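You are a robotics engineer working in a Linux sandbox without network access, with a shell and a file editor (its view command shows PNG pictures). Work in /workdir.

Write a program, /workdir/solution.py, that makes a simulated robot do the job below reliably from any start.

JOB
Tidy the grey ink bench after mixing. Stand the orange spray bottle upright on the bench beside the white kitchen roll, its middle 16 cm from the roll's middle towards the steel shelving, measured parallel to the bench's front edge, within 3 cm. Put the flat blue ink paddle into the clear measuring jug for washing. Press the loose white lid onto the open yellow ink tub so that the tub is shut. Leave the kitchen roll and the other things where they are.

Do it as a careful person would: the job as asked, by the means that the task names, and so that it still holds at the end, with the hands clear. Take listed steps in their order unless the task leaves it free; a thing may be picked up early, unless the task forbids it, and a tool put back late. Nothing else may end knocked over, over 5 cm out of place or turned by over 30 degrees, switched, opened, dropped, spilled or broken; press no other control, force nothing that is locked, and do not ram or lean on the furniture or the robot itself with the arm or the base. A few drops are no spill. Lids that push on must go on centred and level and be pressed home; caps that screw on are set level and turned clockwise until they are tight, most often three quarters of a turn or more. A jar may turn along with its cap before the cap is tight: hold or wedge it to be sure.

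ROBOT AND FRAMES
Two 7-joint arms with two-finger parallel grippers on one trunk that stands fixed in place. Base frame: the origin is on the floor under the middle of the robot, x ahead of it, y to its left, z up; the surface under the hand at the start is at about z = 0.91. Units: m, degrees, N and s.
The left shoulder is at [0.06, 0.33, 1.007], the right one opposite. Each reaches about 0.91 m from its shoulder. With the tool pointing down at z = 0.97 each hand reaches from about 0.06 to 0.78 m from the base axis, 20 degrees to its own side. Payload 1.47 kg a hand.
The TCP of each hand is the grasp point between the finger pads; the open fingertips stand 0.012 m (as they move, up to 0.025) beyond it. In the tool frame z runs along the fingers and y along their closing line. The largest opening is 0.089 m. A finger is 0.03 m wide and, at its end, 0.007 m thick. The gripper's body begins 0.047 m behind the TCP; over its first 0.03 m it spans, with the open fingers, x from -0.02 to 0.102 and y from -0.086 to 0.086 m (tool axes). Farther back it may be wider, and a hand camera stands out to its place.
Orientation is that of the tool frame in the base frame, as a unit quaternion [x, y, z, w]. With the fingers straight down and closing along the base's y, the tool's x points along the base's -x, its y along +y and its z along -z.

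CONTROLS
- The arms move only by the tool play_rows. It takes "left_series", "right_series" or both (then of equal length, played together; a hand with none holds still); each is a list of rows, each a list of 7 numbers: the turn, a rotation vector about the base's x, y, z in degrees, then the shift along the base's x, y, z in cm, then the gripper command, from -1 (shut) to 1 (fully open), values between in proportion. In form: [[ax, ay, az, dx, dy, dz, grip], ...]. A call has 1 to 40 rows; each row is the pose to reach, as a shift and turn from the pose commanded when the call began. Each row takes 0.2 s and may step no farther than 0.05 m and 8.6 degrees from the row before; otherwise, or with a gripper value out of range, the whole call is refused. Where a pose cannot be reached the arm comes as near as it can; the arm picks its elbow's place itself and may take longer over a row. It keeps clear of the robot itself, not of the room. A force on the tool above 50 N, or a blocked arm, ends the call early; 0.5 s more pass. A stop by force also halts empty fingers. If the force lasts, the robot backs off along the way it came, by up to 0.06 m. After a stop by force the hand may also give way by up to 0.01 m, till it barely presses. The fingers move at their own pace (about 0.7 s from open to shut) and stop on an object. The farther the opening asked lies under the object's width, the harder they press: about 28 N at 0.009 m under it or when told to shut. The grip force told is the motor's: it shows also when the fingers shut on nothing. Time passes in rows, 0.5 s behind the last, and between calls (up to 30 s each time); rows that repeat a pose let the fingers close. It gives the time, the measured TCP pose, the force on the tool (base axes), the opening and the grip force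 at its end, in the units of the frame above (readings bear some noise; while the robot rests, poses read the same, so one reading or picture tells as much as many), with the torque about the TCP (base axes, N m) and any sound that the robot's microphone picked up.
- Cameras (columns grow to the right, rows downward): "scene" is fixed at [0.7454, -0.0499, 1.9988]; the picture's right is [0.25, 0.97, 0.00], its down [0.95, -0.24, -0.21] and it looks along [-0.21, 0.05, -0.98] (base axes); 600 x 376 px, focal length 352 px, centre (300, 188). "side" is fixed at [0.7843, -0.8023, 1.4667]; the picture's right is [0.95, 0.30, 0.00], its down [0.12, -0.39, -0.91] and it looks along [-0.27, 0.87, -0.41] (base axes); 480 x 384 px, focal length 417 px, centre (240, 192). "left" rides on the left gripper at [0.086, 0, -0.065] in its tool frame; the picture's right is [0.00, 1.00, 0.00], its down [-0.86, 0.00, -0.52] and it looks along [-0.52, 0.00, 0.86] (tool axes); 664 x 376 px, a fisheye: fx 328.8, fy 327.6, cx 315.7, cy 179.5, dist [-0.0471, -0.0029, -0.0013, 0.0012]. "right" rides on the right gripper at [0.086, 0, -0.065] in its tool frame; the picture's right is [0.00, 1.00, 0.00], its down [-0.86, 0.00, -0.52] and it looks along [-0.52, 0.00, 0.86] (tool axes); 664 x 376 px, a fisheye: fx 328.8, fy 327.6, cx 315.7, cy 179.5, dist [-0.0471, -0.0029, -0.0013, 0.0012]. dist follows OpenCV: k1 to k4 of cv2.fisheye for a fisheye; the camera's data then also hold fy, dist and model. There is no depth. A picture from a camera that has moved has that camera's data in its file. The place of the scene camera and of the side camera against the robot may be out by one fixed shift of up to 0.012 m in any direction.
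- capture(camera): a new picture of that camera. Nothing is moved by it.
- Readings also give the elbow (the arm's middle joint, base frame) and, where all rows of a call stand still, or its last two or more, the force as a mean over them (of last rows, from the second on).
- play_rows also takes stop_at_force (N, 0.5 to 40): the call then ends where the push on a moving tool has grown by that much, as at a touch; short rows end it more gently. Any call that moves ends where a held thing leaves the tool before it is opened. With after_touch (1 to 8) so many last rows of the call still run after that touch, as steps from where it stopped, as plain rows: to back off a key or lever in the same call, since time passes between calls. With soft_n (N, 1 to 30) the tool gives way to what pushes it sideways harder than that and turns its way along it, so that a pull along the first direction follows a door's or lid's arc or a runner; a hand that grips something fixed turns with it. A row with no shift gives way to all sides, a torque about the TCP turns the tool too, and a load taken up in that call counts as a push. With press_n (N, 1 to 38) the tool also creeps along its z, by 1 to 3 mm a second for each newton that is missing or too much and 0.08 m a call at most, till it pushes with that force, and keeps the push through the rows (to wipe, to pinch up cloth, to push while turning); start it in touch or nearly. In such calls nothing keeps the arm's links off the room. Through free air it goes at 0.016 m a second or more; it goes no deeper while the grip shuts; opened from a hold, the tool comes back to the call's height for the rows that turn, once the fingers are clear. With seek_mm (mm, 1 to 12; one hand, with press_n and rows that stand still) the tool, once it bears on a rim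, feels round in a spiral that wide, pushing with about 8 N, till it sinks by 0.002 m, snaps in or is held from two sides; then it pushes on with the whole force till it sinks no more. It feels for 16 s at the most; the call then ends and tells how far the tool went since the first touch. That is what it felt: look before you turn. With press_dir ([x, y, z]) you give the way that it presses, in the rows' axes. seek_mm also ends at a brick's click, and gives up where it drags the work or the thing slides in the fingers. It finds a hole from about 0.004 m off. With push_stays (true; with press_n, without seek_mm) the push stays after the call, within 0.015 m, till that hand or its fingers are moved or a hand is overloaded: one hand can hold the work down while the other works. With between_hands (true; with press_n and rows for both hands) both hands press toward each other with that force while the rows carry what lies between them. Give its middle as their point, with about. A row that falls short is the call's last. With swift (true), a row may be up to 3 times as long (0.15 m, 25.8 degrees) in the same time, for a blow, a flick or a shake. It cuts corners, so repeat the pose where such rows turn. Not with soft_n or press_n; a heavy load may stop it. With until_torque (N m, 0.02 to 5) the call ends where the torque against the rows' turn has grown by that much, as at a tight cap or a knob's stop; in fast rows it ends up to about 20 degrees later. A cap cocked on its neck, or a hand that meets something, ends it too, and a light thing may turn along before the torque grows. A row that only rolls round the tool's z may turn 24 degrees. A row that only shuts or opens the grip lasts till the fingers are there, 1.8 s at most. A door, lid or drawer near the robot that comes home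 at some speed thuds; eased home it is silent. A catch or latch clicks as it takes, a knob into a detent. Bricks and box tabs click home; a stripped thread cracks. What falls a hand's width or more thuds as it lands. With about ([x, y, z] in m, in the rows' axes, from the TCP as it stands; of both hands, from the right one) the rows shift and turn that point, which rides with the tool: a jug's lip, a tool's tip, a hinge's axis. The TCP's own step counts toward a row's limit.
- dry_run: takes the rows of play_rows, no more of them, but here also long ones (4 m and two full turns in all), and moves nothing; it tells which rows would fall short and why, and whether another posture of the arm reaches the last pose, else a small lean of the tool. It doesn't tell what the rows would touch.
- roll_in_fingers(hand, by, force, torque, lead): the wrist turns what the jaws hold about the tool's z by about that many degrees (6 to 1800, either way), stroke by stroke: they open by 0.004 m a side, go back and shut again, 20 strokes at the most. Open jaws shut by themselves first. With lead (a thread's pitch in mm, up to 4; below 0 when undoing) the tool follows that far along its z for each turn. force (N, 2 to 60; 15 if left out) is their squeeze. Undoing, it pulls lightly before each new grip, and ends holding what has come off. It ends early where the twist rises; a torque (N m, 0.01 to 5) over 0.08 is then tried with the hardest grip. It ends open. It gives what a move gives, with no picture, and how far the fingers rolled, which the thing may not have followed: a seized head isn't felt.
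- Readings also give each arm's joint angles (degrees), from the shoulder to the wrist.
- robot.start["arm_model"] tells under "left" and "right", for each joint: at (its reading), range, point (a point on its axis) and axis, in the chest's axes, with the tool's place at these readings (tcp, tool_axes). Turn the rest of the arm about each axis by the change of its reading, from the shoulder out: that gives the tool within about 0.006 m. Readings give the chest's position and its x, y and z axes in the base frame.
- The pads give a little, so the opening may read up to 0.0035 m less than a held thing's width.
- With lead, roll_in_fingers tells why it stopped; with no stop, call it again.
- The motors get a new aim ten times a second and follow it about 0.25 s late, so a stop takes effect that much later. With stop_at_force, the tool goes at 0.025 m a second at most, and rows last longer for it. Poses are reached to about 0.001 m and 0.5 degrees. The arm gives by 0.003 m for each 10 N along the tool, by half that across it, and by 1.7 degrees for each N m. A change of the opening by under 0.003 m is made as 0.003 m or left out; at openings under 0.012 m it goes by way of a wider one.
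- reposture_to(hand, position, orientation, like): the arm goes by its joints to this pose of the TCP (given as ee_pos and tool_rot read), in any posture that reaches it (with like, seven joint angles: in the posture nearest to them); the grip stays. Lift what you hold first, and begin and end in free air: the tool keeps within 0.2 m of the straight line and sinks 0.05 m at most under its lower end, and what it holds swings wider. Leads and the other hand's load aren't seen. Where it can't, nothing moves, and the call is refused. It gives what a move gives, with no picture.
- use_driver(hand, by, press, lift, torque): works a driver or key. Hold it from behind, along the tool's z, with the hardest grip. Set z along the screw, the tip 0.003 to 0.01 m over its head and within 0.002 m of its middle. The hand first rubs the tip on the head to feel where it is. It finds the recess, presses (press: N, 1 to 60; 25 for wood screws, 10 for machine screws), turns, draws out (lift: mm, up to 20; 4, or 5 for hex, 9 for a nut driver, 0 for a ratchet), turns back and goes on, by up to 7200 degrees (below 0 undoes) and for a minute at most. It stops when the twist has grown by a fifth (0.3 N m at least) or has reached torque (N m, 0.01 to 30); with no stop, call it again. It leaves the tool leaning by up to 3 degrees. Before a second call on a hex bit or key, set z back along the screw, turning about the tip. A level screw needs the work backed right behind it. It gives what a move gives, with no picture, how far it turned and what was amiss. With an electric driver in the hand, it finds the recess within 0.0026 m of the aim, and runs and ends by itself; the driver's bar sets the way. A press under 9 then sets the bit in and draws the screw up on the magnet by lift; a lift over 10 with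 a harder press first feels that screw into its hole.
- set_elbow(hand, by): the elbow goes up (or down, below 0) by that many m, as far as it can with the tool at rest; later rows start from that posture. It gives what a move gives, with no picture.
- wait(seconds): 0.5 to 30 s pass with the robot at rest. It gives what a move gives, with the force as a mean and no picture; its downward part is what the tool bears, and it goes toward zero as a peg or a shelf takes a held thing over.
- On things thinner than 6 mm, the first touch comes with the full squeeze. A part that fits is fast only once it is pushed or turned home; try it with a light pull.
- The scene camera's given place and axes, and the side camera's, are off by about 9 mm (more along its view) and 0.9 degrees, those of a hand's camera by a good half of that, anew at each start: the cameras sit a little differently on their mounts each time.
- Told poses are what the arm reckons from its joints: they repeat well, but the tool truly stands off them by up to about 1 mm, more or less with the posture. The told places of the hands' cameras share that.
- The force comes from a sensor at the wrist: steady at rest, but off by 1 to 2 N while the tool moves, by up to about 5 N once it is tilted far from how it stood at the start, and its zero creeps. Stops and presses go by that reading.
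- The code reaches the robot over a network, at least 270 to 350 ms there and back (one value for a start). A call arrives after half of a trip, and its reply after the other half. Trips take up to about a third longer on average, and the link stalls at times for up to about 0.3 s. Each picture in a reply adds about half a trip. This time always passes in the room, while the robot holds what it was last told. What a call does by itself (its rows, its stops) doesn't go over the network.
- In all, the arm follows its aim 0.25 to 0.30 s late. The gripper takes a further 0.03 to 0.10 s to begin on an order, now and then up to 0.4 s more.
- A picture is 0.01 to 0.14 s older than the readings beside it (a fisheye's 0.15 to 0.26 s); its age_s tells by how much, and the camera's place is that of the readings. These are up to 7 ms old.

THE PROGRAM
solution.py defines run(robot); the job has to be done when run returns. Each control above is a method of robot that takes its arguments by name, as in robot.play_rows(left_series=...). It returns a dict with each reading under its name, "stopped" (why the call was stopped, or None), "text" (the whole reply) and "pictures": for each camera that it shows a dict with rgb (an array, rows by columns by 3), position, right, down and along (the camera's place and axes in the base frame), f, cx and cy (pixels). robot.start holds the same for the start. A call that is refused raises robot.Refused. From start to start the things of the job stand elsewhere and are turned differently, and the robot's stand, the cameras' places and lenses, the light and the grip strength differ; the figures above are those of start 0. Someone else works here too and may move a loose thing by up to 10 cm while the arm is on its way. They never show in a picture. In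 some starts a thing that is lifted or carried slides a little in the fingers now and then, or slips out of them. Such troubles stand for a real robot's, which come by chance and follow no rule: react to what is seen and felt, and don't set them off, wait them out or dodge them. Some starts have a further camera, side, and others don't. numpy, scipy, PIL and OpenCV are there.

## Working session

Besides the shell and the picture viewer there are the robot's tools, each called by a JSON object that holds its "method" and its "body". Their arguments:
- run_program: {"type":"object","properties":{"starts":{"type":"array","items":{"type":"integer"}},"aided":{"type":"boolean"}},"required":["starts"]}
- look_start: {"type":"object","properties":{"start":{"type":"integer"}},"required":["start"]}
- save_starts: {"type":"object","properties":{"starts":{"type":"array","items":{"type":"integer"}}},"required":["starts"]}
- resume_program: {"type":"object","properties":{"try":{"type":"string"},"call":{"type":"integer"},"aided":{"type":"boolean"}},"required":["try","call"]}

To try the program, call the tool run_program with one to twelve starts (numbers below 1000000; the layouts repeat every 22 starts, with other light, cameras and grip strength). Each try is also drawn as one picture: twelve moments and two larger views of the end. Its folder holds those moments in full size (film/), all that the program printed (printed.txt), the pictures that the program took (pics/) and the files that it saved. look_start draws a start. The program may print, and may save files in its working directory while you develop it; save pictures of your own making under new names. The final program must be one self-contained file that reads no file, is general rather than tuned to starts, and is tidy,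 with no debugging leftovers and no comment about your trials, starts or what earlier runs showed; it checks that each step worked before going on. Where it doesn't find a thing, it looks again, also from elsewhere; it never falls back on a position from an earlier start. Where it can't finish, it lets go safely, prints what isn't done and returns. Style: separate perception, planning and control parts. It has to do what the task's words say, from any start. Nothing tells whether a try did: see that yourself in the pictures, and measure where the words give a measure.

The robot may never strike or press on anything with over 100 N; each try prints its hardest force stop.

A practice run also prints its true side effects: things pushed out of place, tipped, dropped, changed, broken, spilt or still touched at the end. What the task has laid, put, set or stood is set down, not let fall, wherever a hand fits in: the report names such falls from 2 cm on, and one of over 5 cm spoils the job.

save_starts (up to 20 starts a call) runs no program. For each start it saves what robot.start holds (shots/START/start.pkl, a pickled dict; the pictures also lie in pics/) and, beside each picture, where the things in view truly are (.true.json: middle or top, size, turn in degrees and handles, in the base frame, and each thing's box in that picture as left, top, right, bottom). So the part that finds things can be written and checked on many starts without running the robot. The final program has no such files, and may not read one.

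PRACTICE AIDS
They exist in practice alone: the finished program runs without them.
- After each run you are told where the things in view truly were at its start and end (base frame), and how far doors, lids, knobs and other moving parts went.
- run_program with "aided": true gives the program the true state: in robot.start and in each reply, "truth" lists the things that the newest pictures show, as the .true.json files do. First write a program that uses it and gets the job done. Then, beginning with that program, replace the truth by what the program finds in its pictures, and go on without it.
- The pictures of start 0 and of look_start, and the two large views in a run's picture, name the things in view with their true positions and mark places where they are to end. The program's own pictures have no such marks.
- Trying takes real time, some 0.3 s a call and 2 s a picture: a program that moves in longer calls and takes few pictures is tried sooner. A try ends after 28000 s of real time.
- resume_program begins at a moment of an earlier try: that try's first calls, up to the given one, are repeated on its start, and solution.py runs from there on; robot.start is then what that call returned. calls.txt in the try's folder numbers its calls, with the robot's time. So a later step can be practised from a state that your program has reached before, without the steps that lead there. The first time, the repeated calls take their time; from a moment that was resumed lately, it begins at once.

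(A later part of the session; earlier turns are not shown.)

```bash
cd /workdir && wc -l src/*.py && cat src/p4_job.py
```

```text
   370 src/p0_geometry.py
   205 src/p1a_views.py
   264 src/p1b_find.py
   144 src/p1c_eyes.py
   250 src/p2a_paths.py
   308 src/p2b_places.py
   174 src/p2c_lid.py
   137 src/p3a_state.py
   520 src/p4_job.py
  2372 total


# =============================================================================
# The job: the three steps, each checked and if need be tried again
# =============================================================================

THINGS = ("bottle", "paddle", "brush", "tub", "roll", "lid", "jug")
STATIONS = (
    (("left", ready_pose("left")), ("right", ready_pose("right"))),
    (("left", reaching((0.58, 0.36, 1.31), 35 * DEG, 15 * DEG)),
     ("right", reaching((0.58, -0.10, 1.31), 48 * DEG, 20 * DEG))),
    (("right", reaching((0.58, -0.32, 1.31), 35 * DEG, -10 * DEG)),
     ("left", reaching((0.58, 0.10, 1.31), 48 * DEG, -20 * DEG))),
    (("left", reaching((0.36, 0.40, 1.31), 30 * DEG, -10 * DEG)),
     ("right", reaching((0.36, 0.0, 1.26), 25 * DEG, 45 * DEG))))
NEEDED_FOR = {"bottle": ["roll"], "brush": [], "paddle": ["jug"], "lid": ["tub"]}
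GUARD = 8.0              # a push of so many newtons ends a move close to things
HOOKINGS = ((1, 0.0), (-1, 0.0), (1, 0.003), (-1, -0.003), (1, 0.0))    # way, offset sideways


class Worker:
    """Moves the arms about and keeps the scene true; the steps build on this."""

    def __init__(self, robot):
        self.driver, self.scene = Driver(robot), Scene()
        self.eyes, self.planner = Eyes(self.driver, self.scene), Planner(self.driver, self.scene)
        self.things = self.scene.things
        self.busy = ()    # the hands that must stay where they are

    def go(self, hand, tool, **options):
        self.driver.move({hand: self.planner.route(hand, tool, **options).path})

    def free_hands(self):
        return [hand for hand in HANDS if hand not in self.busy]

    def release(self):
        self.busy, self.scene.carried = (), None

    def stand_aside(self):
        """Take the free hands out of the way, the higher one first."""
        for hand in sorted(self.free_hands(), key=lambda hand: -self.driver.pose(hand)[2, 3]):
            if norm(place_of(self.driver.pose(hand) - aside_pose(hand))) > 0.01:
                self.go(hand, aside_pose(hand), homing=1.0)

    def tour(self):
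        """Views of the whole bench from many sides."""
        views = []
        for station in STATIONS:
            for hand, tool in station:
                if hand not in self.busy:
                    with suppress(Setback):
                        self.go(hand, tool)
            views += self.eyes.look(*self.free_hands())
        with suppress(Setback):
            self.stand_aside()
        return views + self.eyes.look(*self.eyes.fixed)

    def survey(self):
        first = [self.eyes.view(*item) for item in self.driver.robot.start["pictures"].items()]
        views = self.tour()
        self.eyes.learn_room(first + views)
        self.eyes.find(views, THINGS)

    def require(self, *names):
        """Make sure that these things are in the scene, looking for them if they are not."""
        for name in names:
            if name not in self.things:
                self.stand_aside()
                self.eyes.find(self.eyes.look(), [name])
                if name in self.things:
                    self.relocate(name)
        if not all(name in self.things for name in names):
            views = self.tour()
            missing = self.eyes.review(views, self.scene.resting()).missing
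            self.eyes.find(views, [name for name in THINGS
                                   if name in missing or name not in self.things])
        for name in names:
            if name not in self.things:
                raise Setback(f"the {name} is nowhere to be seen")

    def close_views(self, target, distance=0.3, slants=(0.3, 0.6)):
        """Views of a place from nearby, taken with whichever free hand gets there best."""
        views = []
        for slant in slants:
            routes = {}
            for hand in self.free_hands():
                with suppress(Setback):
                    routes[hand] = self.planner.viewpoint(hand, target, distance, slant)
            if routes:
                hand = min(routes, key=lambda hand: routes[hand].cost)
                self.driver.move({hand: routes[hand].path})
                views += self.eyes.look(hand)
        return views

    def relocate(self, name):
        """Look closely at a thing that is in doubt; it is struck out if it isn't there."""
        self.stand_aside()
        views = self.eyes.look(*self.eyes.fixed)
        self.eyes.review(views, [name])
        close = self.close_views(SHAPES[name].middle_at(self.things[name]))
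        if not self.eyes.review(views + close, [name]).missing:
            self.eyes.measure(views + close, name)
        elif close or not self.busy:
            self.eyes.find(views + close, [name])
        self.stand_aside()

    def confirm(self, *needed):
        """Check with all cameras that things are where they were thought to be, and look
        closer if needed ones don't show. Gives the views, unless something has been moved."""
        views, before = self.eyes.look(), dict(self.things)
        moved, missing, unseen = self.eyes.review(views, self.scene.resting())
        for name in moved + [name for name in missing + unseen if name in needed]:
            self.relocate(name)
        for name, was in before.items():
            if name not in self.things or has_moved(name, was, self.things[name]):
                raise Setback(f"the {name} is not where it was")
        return views


class Hold(NamedTuple):
    """What a hand holds and how, and from where it was taken."""
    name: str
    hand: str
    grasp: np.ndarray
    origin: np.ndarray


class Carrier:
    """Takes a thing with one hand, and one stage nearer to where it belongs."""

    def __init__(self, worker):
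        self.worker, self.driver, self.eyes = worker, worker.driver, worker.eyes
        self.things, self.transfers = worker.things, Transfers(worker.planner)
        self.hold, self.opening = None, OPEN    # how far the fingers open to come and go

    def advance(self, name):
        try:
            self.worker.require(name, *NEEDED_FOR[name])
        except Setback:
            self.let_go()    # with both hands free the search goes better
            raise
        try:
            destinations = self.transfers.destinations(name) if self.hold else self.pick(name)
            if part_at(name, self.hold.grasp) == "neck":
                self.drag(destinations)
            else:
                self.place(destinations, *NEEDED_FOR[name])
        finally:
            self.follow_load()

    def pick(self, name):
        """Take hold of a thing; gives the destinations with which that was planned."""
        self.worker.stand_aside()
        _, hand, grasp, lift, path, destinations = self.transfers.plan(name)
        self.opening = APPROACH_OPENING[part_at(name, grasp)]
        self.driver.grip(hand, self.opening)
        self.driver.move({hand: path})
        self.worker.busy = (hand,)
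        try:
            self.reach(hand, name, grasp)
        except Setback:
            self.transfers.failures.append((name, hand, grasp))
            self.withdraw(hand)
            raise
        tool, origin = self.driver.pose(hand), self.things[name]
        self.hold = Hold(name, hand, inverse(origin) @ tool, origin)
        self.worker.scene.carried = name
        self.driver.play({hand: shifted(tool, lift)}, 0.2)
        return destinations

    def drag(self, end):
        _, hand, grasp, _ = self.hold
        with suppress(Setback):
            self.driver.move({hand: shifted(end @ grasp, 0.002 * Z)}, 0.12,
                             stop_at_force=1.5 * GUARD)
        self.follow_load()
        self.withdraw(hand)

    def reach(self, hand, name, grasp):
        """Close in on a thing, correcting by what the hand's camera shows, and grip it."""
        self.eyes.measure(self.worker.confirm(name), name)
        for distance in (BACK_OFF / 2, 0.0):
            self.driver.move({hand: backed(self.things[name] @ grasp, distance)}, 0.15,
                             stop_at_force=GUARD)
            if self.eyes.measure(self.eyes.look(hand), name) is False:
                raise Setback(f"the {name} is no longer before the fingers")
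        self.driver.grip(hand, 0.0)
        if abs(self.driver.opening(hand) - held_width(name, grasp)) > 0.008:
            raise Setback(f"the fingers did not close on the {name} as they should")

    def withdraw(self, hand):
        self.driver.grip(hand, self.opening)
        self.hold = None
        self.worker.release()
        clear = backed(self.driver.pose(hand), BACK_OFF)
        self.driver.play({hand: clear}, 0.15, stop_at_force=GUARD)

    def follow_load(self):
        """Move what is held along in the scene, or strike it out if it has slipped away."""
        if self.hold:
            name, hand, grasp, _ = self.hold
            tool = self.driver.pose(hand)
            self.things[name] = tool @ inverse(grasp)
            if self.driver.opening(hand) < 0.006:
                self.worker.scene.note_drop()
                self.hold = None
                self.worker.release()
                inward = unit(self.driver.arms[hand].shoulder - place_of(tool))
                self.driver.play({hand: shifted(tool, 0.07 * Z + 0.02 * inward)}, 0.25,
                                 stop_at_force=GUARD)
                raise Setback(f"the {name} has slipped out of the fingers")

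    def regard(self, views=None):
        """Update how the thing sits in the fingers; gives the thing's pose."""
        self.follow_load()
        name, hand, grasp, _ = self.hold
        views = views or self.eyes.look(hand, *self.eyes.fixed)
        self.hold = self.hold._replace(grasp=self.eyes.grasp_seen(views, hand, name, grasp))
        self.follow_load()
        return self.things[name]

    def place(self, destinations, *needed):
        self.regard()
        name, hand, planned, _ = self.hold
        way, goal = self.transfers.way_to_place(hand, name, planned, destinations)
        self.driver.move({hand: way.path}, 0.6)
        self.follow_load()
        self.regard(self.worker.confirm(*needed))
        if displacement(name, inverse(planned), inverse(self.hold.grasp)) > 0.02:
            raise Setback(f"the {name} has shifted in the fingers")
        self.lower(goal)
        self.withdraw(hand)

    def lower(self, goal):
        """Set the thing down from above, and take it up again unless it rests as planned."""
        name, hand, grasp, _ = self.hold
        tool = goal @ grasp
        above = shifted(tool, (self.driver.pose(hand) - tool)[2, 3] * Z)
        self.driver.move({hand: above}, 0.3)
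        if name == "bottle":
            touched = self.driver.touch(hand, tool)
            rests = touched and displacement(name, goal, self.regard()) < 0.012
        else:
            self.driver.touch(hand, tool, beyond=0.004)
            self.follow_load()
            rests = displacement(name, goal, self.things[name]) < 0.015
        if not rests:
            self.driver.move({hand: above}, 0.25)
            raise Setback(f"the {name} did not come to rest as planned")

    def let_go(self):
        """Put what is still held back where it came from, or else down where it is."""
        if self.hold:
            with suppress(Setback):
                self.place([options(self.hold.origin)])
        if self.hold:
            hand = self.hold.hand
            self.driver.touch(hand, at_height(self.driver.pose(hand), 0.02))
            self.follow_load()
            self.withdraw(hand)


class Closer:
    """Brings the lid onto the tub and presses it home."""

    def __init__(self, worker):
        self.worker, self.driver, self.eyes = worker, worker.driver, worker.eyes
        self.things, self.lidding = worker.things, Lidding(worker.planner)
        self.pressed = self.home = False
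        self.hanging = 0.0    # what the hands read as borne while the lid hangs free

    def advance(self, _):
        self.worker.require("lid", "tub")
        self.worker.stand_aside()
        if self.worker.scene.covered() and not self.pressed:
            self.press()
            return
        clamp = self.lidding.clamp()
        slide = place_of(clamp.lid - self.things["lid"])
        if norm(slide) > 0.001:
            self.slide(slide)
        else:
            self.bring(clamp)

    def push_down(self, forces, slide=0 * Z):
        """Push on the lid's middle with shut fingers, with one force after the other
        until it snaps; gives the height down to which the fingertips came."""
        top = place_of(self.things["lid"]) + LID_HEIGHT * Z
        hand, tools = self.lidding.best_finger(top, top + slide)
        self.driver.grip(hand, 0.0)
        self.driver.move({hand: self.lidding.way_to_finger(hand, tools, slide)})
        self.worker.busy, snaps = (hand,), self.driver.snaps
        try:
            self.worker.confirm("lid")
            if not self.driver.touch(hand, shifted(self.driver.pose(hand), -0.05 * Z)):
                raise Setback("the fingers did not meet the lid")
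            for force in forces:
                if self.driver.snaps == snaps:
                    self.driver.press(hand, force, slide)
            return self.driver.pose(hand)[2, 3] - fingertip_reach(0) - BENCH
        finally:
            self.worker.busy = ()
            self.driver.move({hand: shifted(self.driver.pose(hand), 0.06 * Z)}, 0.4)

    def slide(self, slide):
        self.push_down([6.0], slide)
        self.things["lid"] = shifted(self.things["lid"], slide)

    def press(self):
        snaps = self.driver.snaps
        height = self.push_down([24.0, 34.0])
        self.pressed = True
        self.home = self.driver.snaps > snaps or height < LID_SEAT + LID_HEIGHT - 0.0005
        if not self.home:
            raise Setback("the lid did not snap home")
        self.things["lid"] = at_height(self.things["lid"], LID_SEAT)

    def spread(self, lid, rise=0.0, pace=0.15, **options):
        """Bring both hands to just outside the edge of a lid."""
        self.driver.span = WIDE
        self.driver.move({hand: clamp_pose(hand, shifted(lid, rise * Z), WIDE) for hand in HANDS},
                         pace, **options)

    def bring(self, clamp):
        for hand in HANDS:
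            self.driver.grip(hand, CLAMP_OPENING)
            self.driver.move({hand: self.lidding.way_to_clamp(hand, clamp)})
        self.worker.busy, self.driver.span = HANDS, WIDE
        self.pressed = self.home = False
        try:
            self.take(clamp)
            self.deliver(clamp)
        finally:
            self.let_go()

    def take(self, clamp):
        self.eyes.measure(self.worker.confirm("lid"), "lid")
        lid = pose(place_of(self.things["lid"]), axes_of(clamp.lid))
        self.spread(lid, 0.09)
        self.spread(lid, stop_at_force=GUARD)
        if self.eyes.measure(self.eyes.look(*HANDS), "lid") is False:
            raise Setback("the lid is no longer between the hands")
        self.driver.tare()
        self.driver.carry(lid, 0.06, CLAMP_RADIUS)
        self.worker.scene.carried = "lid"
        self.tighten(lid)

    def tighten(self, lid):
        """Close in on the lid until the hands squeeze it firmly."""
        for _ in range(7):
            self.things["lid"] = self.driver.clamped()[0]
            if self.driver.squeeze() > 0.75 * SQUEEZE:
                return
            self.driver.carry(lid)
        del self.things["lid"]
        raise Setback("the hands do not hold the lid")

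    def carry(self, goal, pace):
        for _ in range(3):
            arrived = self.driver.carry(goal, pace)
            self.tighten(goal if arrived else self.driver.clamped()[0])
            if arrived:
                return
        raise Setback("the lid cannot be carried on")

    def carry_to(self, place, height):
        """Take the lid across at carrying height, and then to that height over a place."""
        if norm(place_of(place - self.things["lid"])[:2]) > 0.012:
            self.carry(at_height(self.things["lid"], CARRY_HEIGHT), 0.3)
            self.carry(at_height(place, CARRY_HEIGHT), 0.4)
        self.carry(at_height(place, height), 0.3)

    def deliver(self, clamp):
        """Lay the lid on the tub; if that fails, take it back to where it lay."""
        origin = self.things["lid"]
        try:
            for way, offset in HOOKINGS:
                clamp = self.sight_tub(clamp)
                if self.hook(clamp.tub @ pose(offset * Y), way):
                    break
            self.set_down()
        except Setback:
            if "lid" in self.things:
                self.carry_to(origin, origin[2, 3] - BENCH)
            raise

    def sight_tub(self, clamp):
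        """Hold the lid high over the tub, following that if it has been moved; gives the
        clamp with the tub where the cameras then show it."""
        for _ in range(3):
            self.carry_to(pose(place_of(self.things["tub"]), axes_of(clamp.tub)), LOOK_HEIGHT)
            views = self.eyes.look()
            if self.eyes.measure(views, "tub"):
                return clamp._replace(tub=pose(place_of(self.things["tub"]), axes_of(clamp.tub)))
            if self.eyes.review(views, ["tub"]).missing:
                break
            clamp = self.lidding.onward()
        del self.things["tub"]
        raise Setback("the tub is not where it was")

    def hook(self, tub, way):
        """Dip the lid's edge outside the rim, draw it against the rim, which centres it,
        and level it; tells whether it has then sunk over the rim all round."""
        self.carry(hooked(tub, way, 0.004, -0.004, HOOK_TILT), 0.3)
        self.hanging = self.driver.borne()
        for depth in (0.002, 0.0035):
            self.carry(hooked(tub, way, 0.004, depth, HOOK_TILT), 0.05)
            if self.bears():
                break
        self.carry(hooked(tub, way, -0.004, depth, HOOK_TILT), 0.03)
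        self.carry(hooked(tub, way, -0.005, 0.0035, HOOK_TILT / 3), 0.05)
        self.carry(hooked(tub, way, -0.006, 0.0035, 0.0), 0.05)
        return not self.bears()

    def bears(self):
        """Whether something pushes against the lid from below."""
        return self.driver.borne() - self.hanging > 2.0

    def set_down(self):
        """Let the lid down step by step below the rim's level, until the tub bears it."""
        for depth in np.arange(0.005, 0.013, 0.0015):
            if self.bears():
                return
            self.carry(at_height(self.things["lid"], TUB_HEIGHT - depth), 0.05)
        raise Setback("the lid does not come to rest on the tub")

    def let_go(self):
        """Open the clamp and draw the hands up out of it."""
        if self.worker.busy:
            self.worker.release()
            self.worker.scene.infer_tub()
            lid = self.driver.clamped()[0]
            self.driver.carry(lid, 0.1, WIDE)
            self.spread(lid, 0.08, 0.4)


class Step(NamedTuple):
    words: str
    doer: object
    is_done: Callable


class Job:
    """Goes through the steps in their order and tells what is left undone."""

    ROUNDS, PASSES = 10, 3

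    def __init__(self, robot):
        self.worker = Worker(robot)
        self.things = self.worker.things
        self.carrier, self.closer = Carrier(self.worker), Closer(self.worker)
        self.steps = {
            "bottle": Step("stand the bottle beside the roll", self.carrier, self.bottle_stands),
            "brush": Step("put the brush back", self.carrier, self.brush_is_back),
            "paddle": Step("put the paddle into the jug", self.carrier, self.paddle_is_in),
            "lid": Step("press the lid onto the tub", self.closer, self.tub_is_shut)}

    def bottle_stands(self):
        bottle = self.things["bottle"]
        return (bottle[2, 0] > np.cos(10 * DEG)
                and norm(place_of(bottle) - bottle_goal(self.worker.scene)) < 0.022)

    def brush_is_back(self):
        offset = inverse(self.worker.scene.brush_home) @ self.things["brush"]
        return norm(place_of(offset)) < 0.035 and offset[0, 0] > np.cos(20 * DEG)

    def paddle_is_in(self):
        ends = transform(self.things["paddle"], PADDLE_HALF * np.array([X, -X]))
        ends = seen_from(self.things["jug"], ends)
        low, high = ends[np.argsort(ends[:, 2])]
        return norm(low[:2]) < JUG_RADIUS and low[2] < 0.04 and high[2] > JUG_HEIGHT

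    def tub_is_shut(self):
        return self.closer.home and self.worker.scene.covered()

    def is_done(self, name):
        if name == "brush" and self.worker.scene.brush_home is None:
            return True
        known = {name, *NEEDED_FOR[name]} <= set(self.worker.scene.resting())
        return known and self.steps[name].is_done()

    @staticmethod
    def attempt(action, *arguments):
        """No failure ends the job: the robot has to get to letting go and telling."""
        try:
            action(*arguments)
        except Exception as error:
            print(f"{type(error).__name__}: {error}.")

    def look_over(self, name):
        if name in self.things:
            self.worker.relocate(name)
        self.worker.require(name, *NEEDED_FOR[name])
        self.worker.confirm(*NEEDED_FOR[name])

    def work_on(self, name):
        doer = self.steps[name].doer
        for _ in range(self.ROUNDS):
            if self.is_done(name):
                return
            self.attempt(doer.advance, name)
            if not self.worker.busy:
                self.attempt(self.look_over, name)
        self.attempt(doer.let_go)

    def run(self):
        self.attempt(self.worker.survey)
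        for _ in range(self.PASSES):
            for name in self.steps:
                self.work_on(name)
            self.attempt(self.worker.stand_aside)
            self.attempt(self.worker.confirm, *THINGS)
            undone = [step.words for name, step in self.steps.items() if not self.is_done(name)]
            if not undone:
                break
        print("Not done: " + "; ".join(undone) if undone else "The bench is tidy.")


def run(robot):
    Job(robot).run()
```

```bash
cd /workdir && cat src/p3a_state.py && cat src/p1c_eyes.py
```

```text
# =============================================================================
# Control: the robot's readings and its motions
# =============================================================================

GIVE = 0.0004        # how far the hands close in on the lid for each newton that is missing
YIELD = 0.0003       # how far an arm gives way along the tool for each newton
SQUEEZE = 17.0       # the force with which both hands clamp the lid


class Driver:
    """Plays tool paths on the robot and keeps its latest readings."""

    def __init__(self, robot):
        self.robot, self.reply = robot, robot.start
        self.arms = {hand: Arm(hand, robot.start) for hand in HANDS}
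        self.asked = {hand: OPEN for hand in HANDS}
        self.zeros = {hand: np.zeros(3) for hand in HANDS}
        self.span = WIDE    # how far from the middle of a clamped lid the hands are told to be
        self.snaps = 0      # how often a snap has been heard

    def pose(self, hand):
        axes = Rotation.from_quat(self.reply[f"{hand}_tool_rot"]).as_matrix()
        return pose(self.reply[f"{hand}_ee_pos"], axes)

    def joints(self, hand):
        return np.array(self.reply[f"{hand}_joint angles"]) * DEG

    def opening(self, hand):
        return self.reply[f"{hand}_gripper_width"]

    def force(self, hand):
        """The force on a tool, beyond what it read when last tared."""
        return self.reply.get(f"{hand}_mean force", self.reply[f"{hand}_force"]) - self.zeros[hand]

    def balls(self, hand):
        centres, radii = self.arms[hand].balls(self.joints(hand)[None], self.opening(hand))
        return centres[0], radii

    def picture(self, camera):
        return self.robot.capture(camera=camera)["pictures"][camera]

    def tare(self):
        self.reply = self.robot.wait(seconds=0.5)
        self.zeros = {hand: self.zeros[hand] + self.force(hand) for hand in HANDS}

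    def rows(self, hand, start, path):
        turns = rotation_vector(axes_of(path) @ axes_of(start).T) / DEG
        shifts = (place_of(path) - place_of(start)) * 100
        grips = np.full(len(path), 2 * self.asked[hand] / OPEN - 1)
        return np.c_[turns, shifts, grips].tolist()

    @staticmethod
    def subdivided(paths, pace):
        """The hands' paths with poses put in between, so that no row is too long."""
        counts = 1
        for path in paths.values():
            moves = inverse(path[:-1]) @ path[1:]
            size = np.maximum(norm(place_of(moves)) / 0.04,
                              norm(rotation_vector(axes_of(moves))) / (7.5 * DEG))
            counts = np.maximum(counts, np.ceil(size / pace).astype(int))
        return {hand: np.concatenate([path[:1], *map(line, path[:-1], path[1:], counts)])
                for hand, path in paths.items()}

    def play(self, paths, pace=1.0, starts=None, **options):
        """Move the hands along their paths; tells whether they got to the end. The
        starts are the poses last commanded, where a load keeps the tools from them."""
        starts = starts or {hand: self.pose(hand) for hand in paths}
        paths = self.subdivided({hand: np.concatenate([starts[hand][None], path.reshape(-1, 4, 4)])
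                                 for hand, path in paths.items()}, pace)
        steps = np.arange(1, len(next(iter(paths.values()))))
        for part in np.array_split(steps, -(-len(steps) // 40)):
            series = {f"{hand}_series": self.rows(hand, path[part[0] - 1], path[part])
                      for hand, path in paths.items()}
            try:
                self.reply = self.robot.play_rows(**series, **options)
            except self.robot.Refused as refusal:
                raise Setback(f"a move was refused: {refusal}") from refusal
            self.snaps += "snap" in str(self.reply.get("heard"))
            if self.reply["stopped"] or any("out of reach" in key for key in self.reply):
                return False
        return True

    def move(self, paths, pace=1.0, **options):
        if not self.play(paths, pace, **options):
            raise Setback(f"a move was cut short: {self.reply['stopped'] or 'out of reach'}")

    def grip(self, hand, opening):
        if opening != self.asked[hand]:
            self.asked[hand] = opening
            self.play({hand: self.pose(hand)})

    def touch(self, hand, expected, force=3.0, beyond=0.015):
        """Lower the tool until it meets something at about the expected pose; tells
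        whether it did."""
        start = self.pose(hand)
        near = shifted(expected, min(0.006, start[2, 3] - expected[2, 3]) * Z)
        if self.play({hand: near}, 0.12, stop_at_force=2 * force):
            self.play({hand: shifted(expected, -beyond * Z)}, 0.03, stop_at_force=force)
        return "force" in (self.reply["stopped"] or "")

    def press(self, hand, force, slide=0 * Z):
        """Push along the fingers, moving on sideways if asked."""
        steps = 6 + int(norm(slide) / 0.004)
        start = self.pose(hand)
        self.play({hand: line(start, shifted(start, slide), steps)}, press_n=force)

    def squeeze(self):
        """The force with which the hands press on what is between them."""
        outward = unit(place_of(self.pose("left") - self.pose("right")))
        return outward @ (self.force("left") - self.force("right")) / 2

    def borne(self):
        """The force with which both tools together are pushed upwards."""
        return sum(self.force(hand)[2] for hand in HANDS)

    def clamped(self):
        """The pose of a lid between the hands, and how far the hands are from its middle."""
        left, right = (place_of(self.pose(hand)) for hand in HANDS)
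        return (pose((left + right) / 2 - CLAMP_HEIGHT * Z, axes_from(Z, left - right)),
                norm(left - right) / 2)

    def carry(self, goal, pace=0.5, span=None):
        """Move both hands as if they took a lid straight to a goal; tells whether they got
        there. They end at that span, or else at the one that should give the right squeeze."""
        lid, radius = self.clamped()
        yielded = (radius - self.span) * lid[:3, 0]
        starts = {hand: shifted(self.pose(hand), -SIDE[hand] * yielded
                                - YIELD * self.force(hand)[2] * Z) for hand in HANDS}
        self.span = span or self.span - np.clip(GIVE * (SQUEEZE - self.squeeze()), -0.0025, 0.0025)
        lids = line(lid, goal, 1 + int(norm(goal[:2, 0] - lid[:2, 0]) / 0.1))
        paths = {hand: clamp_pose(hand, lids, self.span) for hand in HANDS}
        arrived = self.play(paths, pace, starts)
        if self.reply["stopped"]:
            self.span = self.clamped()[1]
        return arrived


# ----- Keeping the scene up to date -----

SURE = {"bottle": 0.55, "paddle": 0.65, "brush": 0.5,
        "tub": 0.5, "roll": 0.5, "lid": 0.5, "jug": 0.18}


def displacement(name, before, after):
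    """How far a thing has moved: its middle if it is round, else the root mean square."""
    if name in RINGS:
        return norm(place_of(after - before))
    corners = SHAPES[name].corners
    return np.sqrt(np.mean(norm(transform(after, corners) - transform(before, corners)) ** 2))


def has_moved(name, before, after):
    return displacement(name, before, after) > (0.015 if name == "brush" else 0.011)


class Review(NamedTuple):
    """The things that have moved, those missing from their places and those out of sight."""
    moved: list
    missing: list
    unseen: list


class Eyes:
    """Takes pictures and writes what they show into the scene."""

    def __init__(self, driver, scene):
        self.driver, self.scene = driver, scene
        self.cameras = tuple(driver.robot.start["pictures"])
        self.fixed = tuple(camera for camera in self.cameras if camera not in HANDS)
        self.mounts = {}
        self.random = np.random.default_rng(0)

    def view(self, camera, picture):
        centres, radii = zip(*(self.driver.balls(hand) for hand in HANDS))
        return View(camera, picture, (np.vstack(centres), np.concatenate(radii)),
                    self.mounts.get(camera, np.eye(4)), self.scene.things.get("jug"))

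    def look(self, *cameras):
        return [self.view(camera, self.driver.picture(camera))
                for camera in cameras or self.cameras]

    def past_load(self, views):
        """The views, as far as the carried thing is not in the way."""
        name = self.scene.carried
        if name not in self.scene.things:
            return views
        return [view.without(SHAPES[name], self.scene.things[name]) for view in views]

    def learn_room(self, views):
        self.mounts = calibrate(views)
        self.scene.front, self.scene.wall, self.scene.end = find_bench(views)

    def search(self, views, name, near=None):
        """Look for a thing all over the bench, or within reach of a place."""
        if name not in RINGS:
            return find_coloured(views, name, self.scene, self.random)
        area = SEARCH_AREA if near is None else around(place_of(near), 0.13)
        finds = [find_round(views, name, self.scene, area)]
        if name == "lid":
            if "tub" in self.scene.things:
                area = around(place_of(self.scene.things["tub"]), 0.13)
            finds.append(find_round(views, name, self.scene, area, LID_SEAT + 0.003))
        return max(finds, key=lambda find: find[1])

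    def find(self, views, names):
        """Search afresh for these things; those not found are struck from the scene."""
        things, views = self.scene.things, self.past_load(views)
        for name in names:
            things.pop(name, None)
        for name in names:
            found, certainty = self.search(views, name)
            if certainty > SURE[name]:
                things[name] = found
        self.scene.infer_tub()

    def check(self, views, name, known):
        if name in RINGS:
            return fit_rings(views, RINGS[name], known)
        return fit_resting(views, name, known, 0.01, 0.1)

    def review(self, views, names):
        """Follow up these things in the views, and tell what has become of them."""
        things, views = self.scene.things, self.past_load(views)
        moved, missing, unseen = [], [], []
        for name in names:
            if name == "tub" and self.scene.covered():
                continue
            found, certainty = self.check(views, name, things[name])
            if certainty is None:
                unseen.append(name)
                continue
            if certainty < 1.2 * SURE[name]:
                elsewhere, better = self.search(views, name, things[name])
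                if better > 1.4 * certainty:
                    found, certainty = elsewhere, better
            if certainty < SURE[name]:
                missing.append(name)
            elif has_moved(name, things[name], found):
                things[name] = found
                moved.append(name)
        self.scene.infer_tub()
        return Review(moved, missing, unseen)

    def measure(self, views, name):
        """Refine where a resting thing is from close views. Tells whether they show it
        at about its place; None if they leave that open."""
        known, views = self.scene.things[name], self.past_load(views)
        if name in RINGS:
            found, certainty = fit_rings(views, RINGS[name], known, reach=0.012)
        else:
            found, certainty = fit_resting(views, name, known, 0.004, 0.03)
        if certainty is None:
            return None
        if certainty > SURE[name]:
            self.scene.things[name] = found
            self.scene.infer_tub()
        if certainty < 0.6 * SURE[name] or has_moved(name, known, found):
            return False
        return True if certainty > SURE[name] else None

    def grasp_seen(self, views, hand, name, grasp):
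        """The tool's pose in the frame of what it holds, as the views show it. Between
        the pads a thing can only slide along them and swing about the closing line."""
        tool, freedom = self.driver.pose(hand), ((0.008, 0.002, 0.008), (0.03, 0.15, 0.03))

        def fit(guess):
            found, certainty = fit_outline(views, name, guess, freedom, tool)
            return certainty or 0.0, inverse(found) @ tool

        certainty, seen = fit(tool @ inverse(grasp))
        if certainty < 1.2 * SURE[name]:
            slips = pose(self.random.normal(0, 0.02, (1500, 3)) * (1, 0, 1),
                         about(Y, self.random.normal(0, 25 * DEG, 1500)))
            guesses = tool @ slips @ inverse(grasp)
            guesses = guesses[np.argsort(-filling(views, name, self.random)(guesses))[:6]]
            better, other = max(map(fit, guesses), key=lambda result: result[0])
            if better > certainty + 0.1:
                certainty, seen = better, other
        return seen if certainty > SURE[name] else grasp
```

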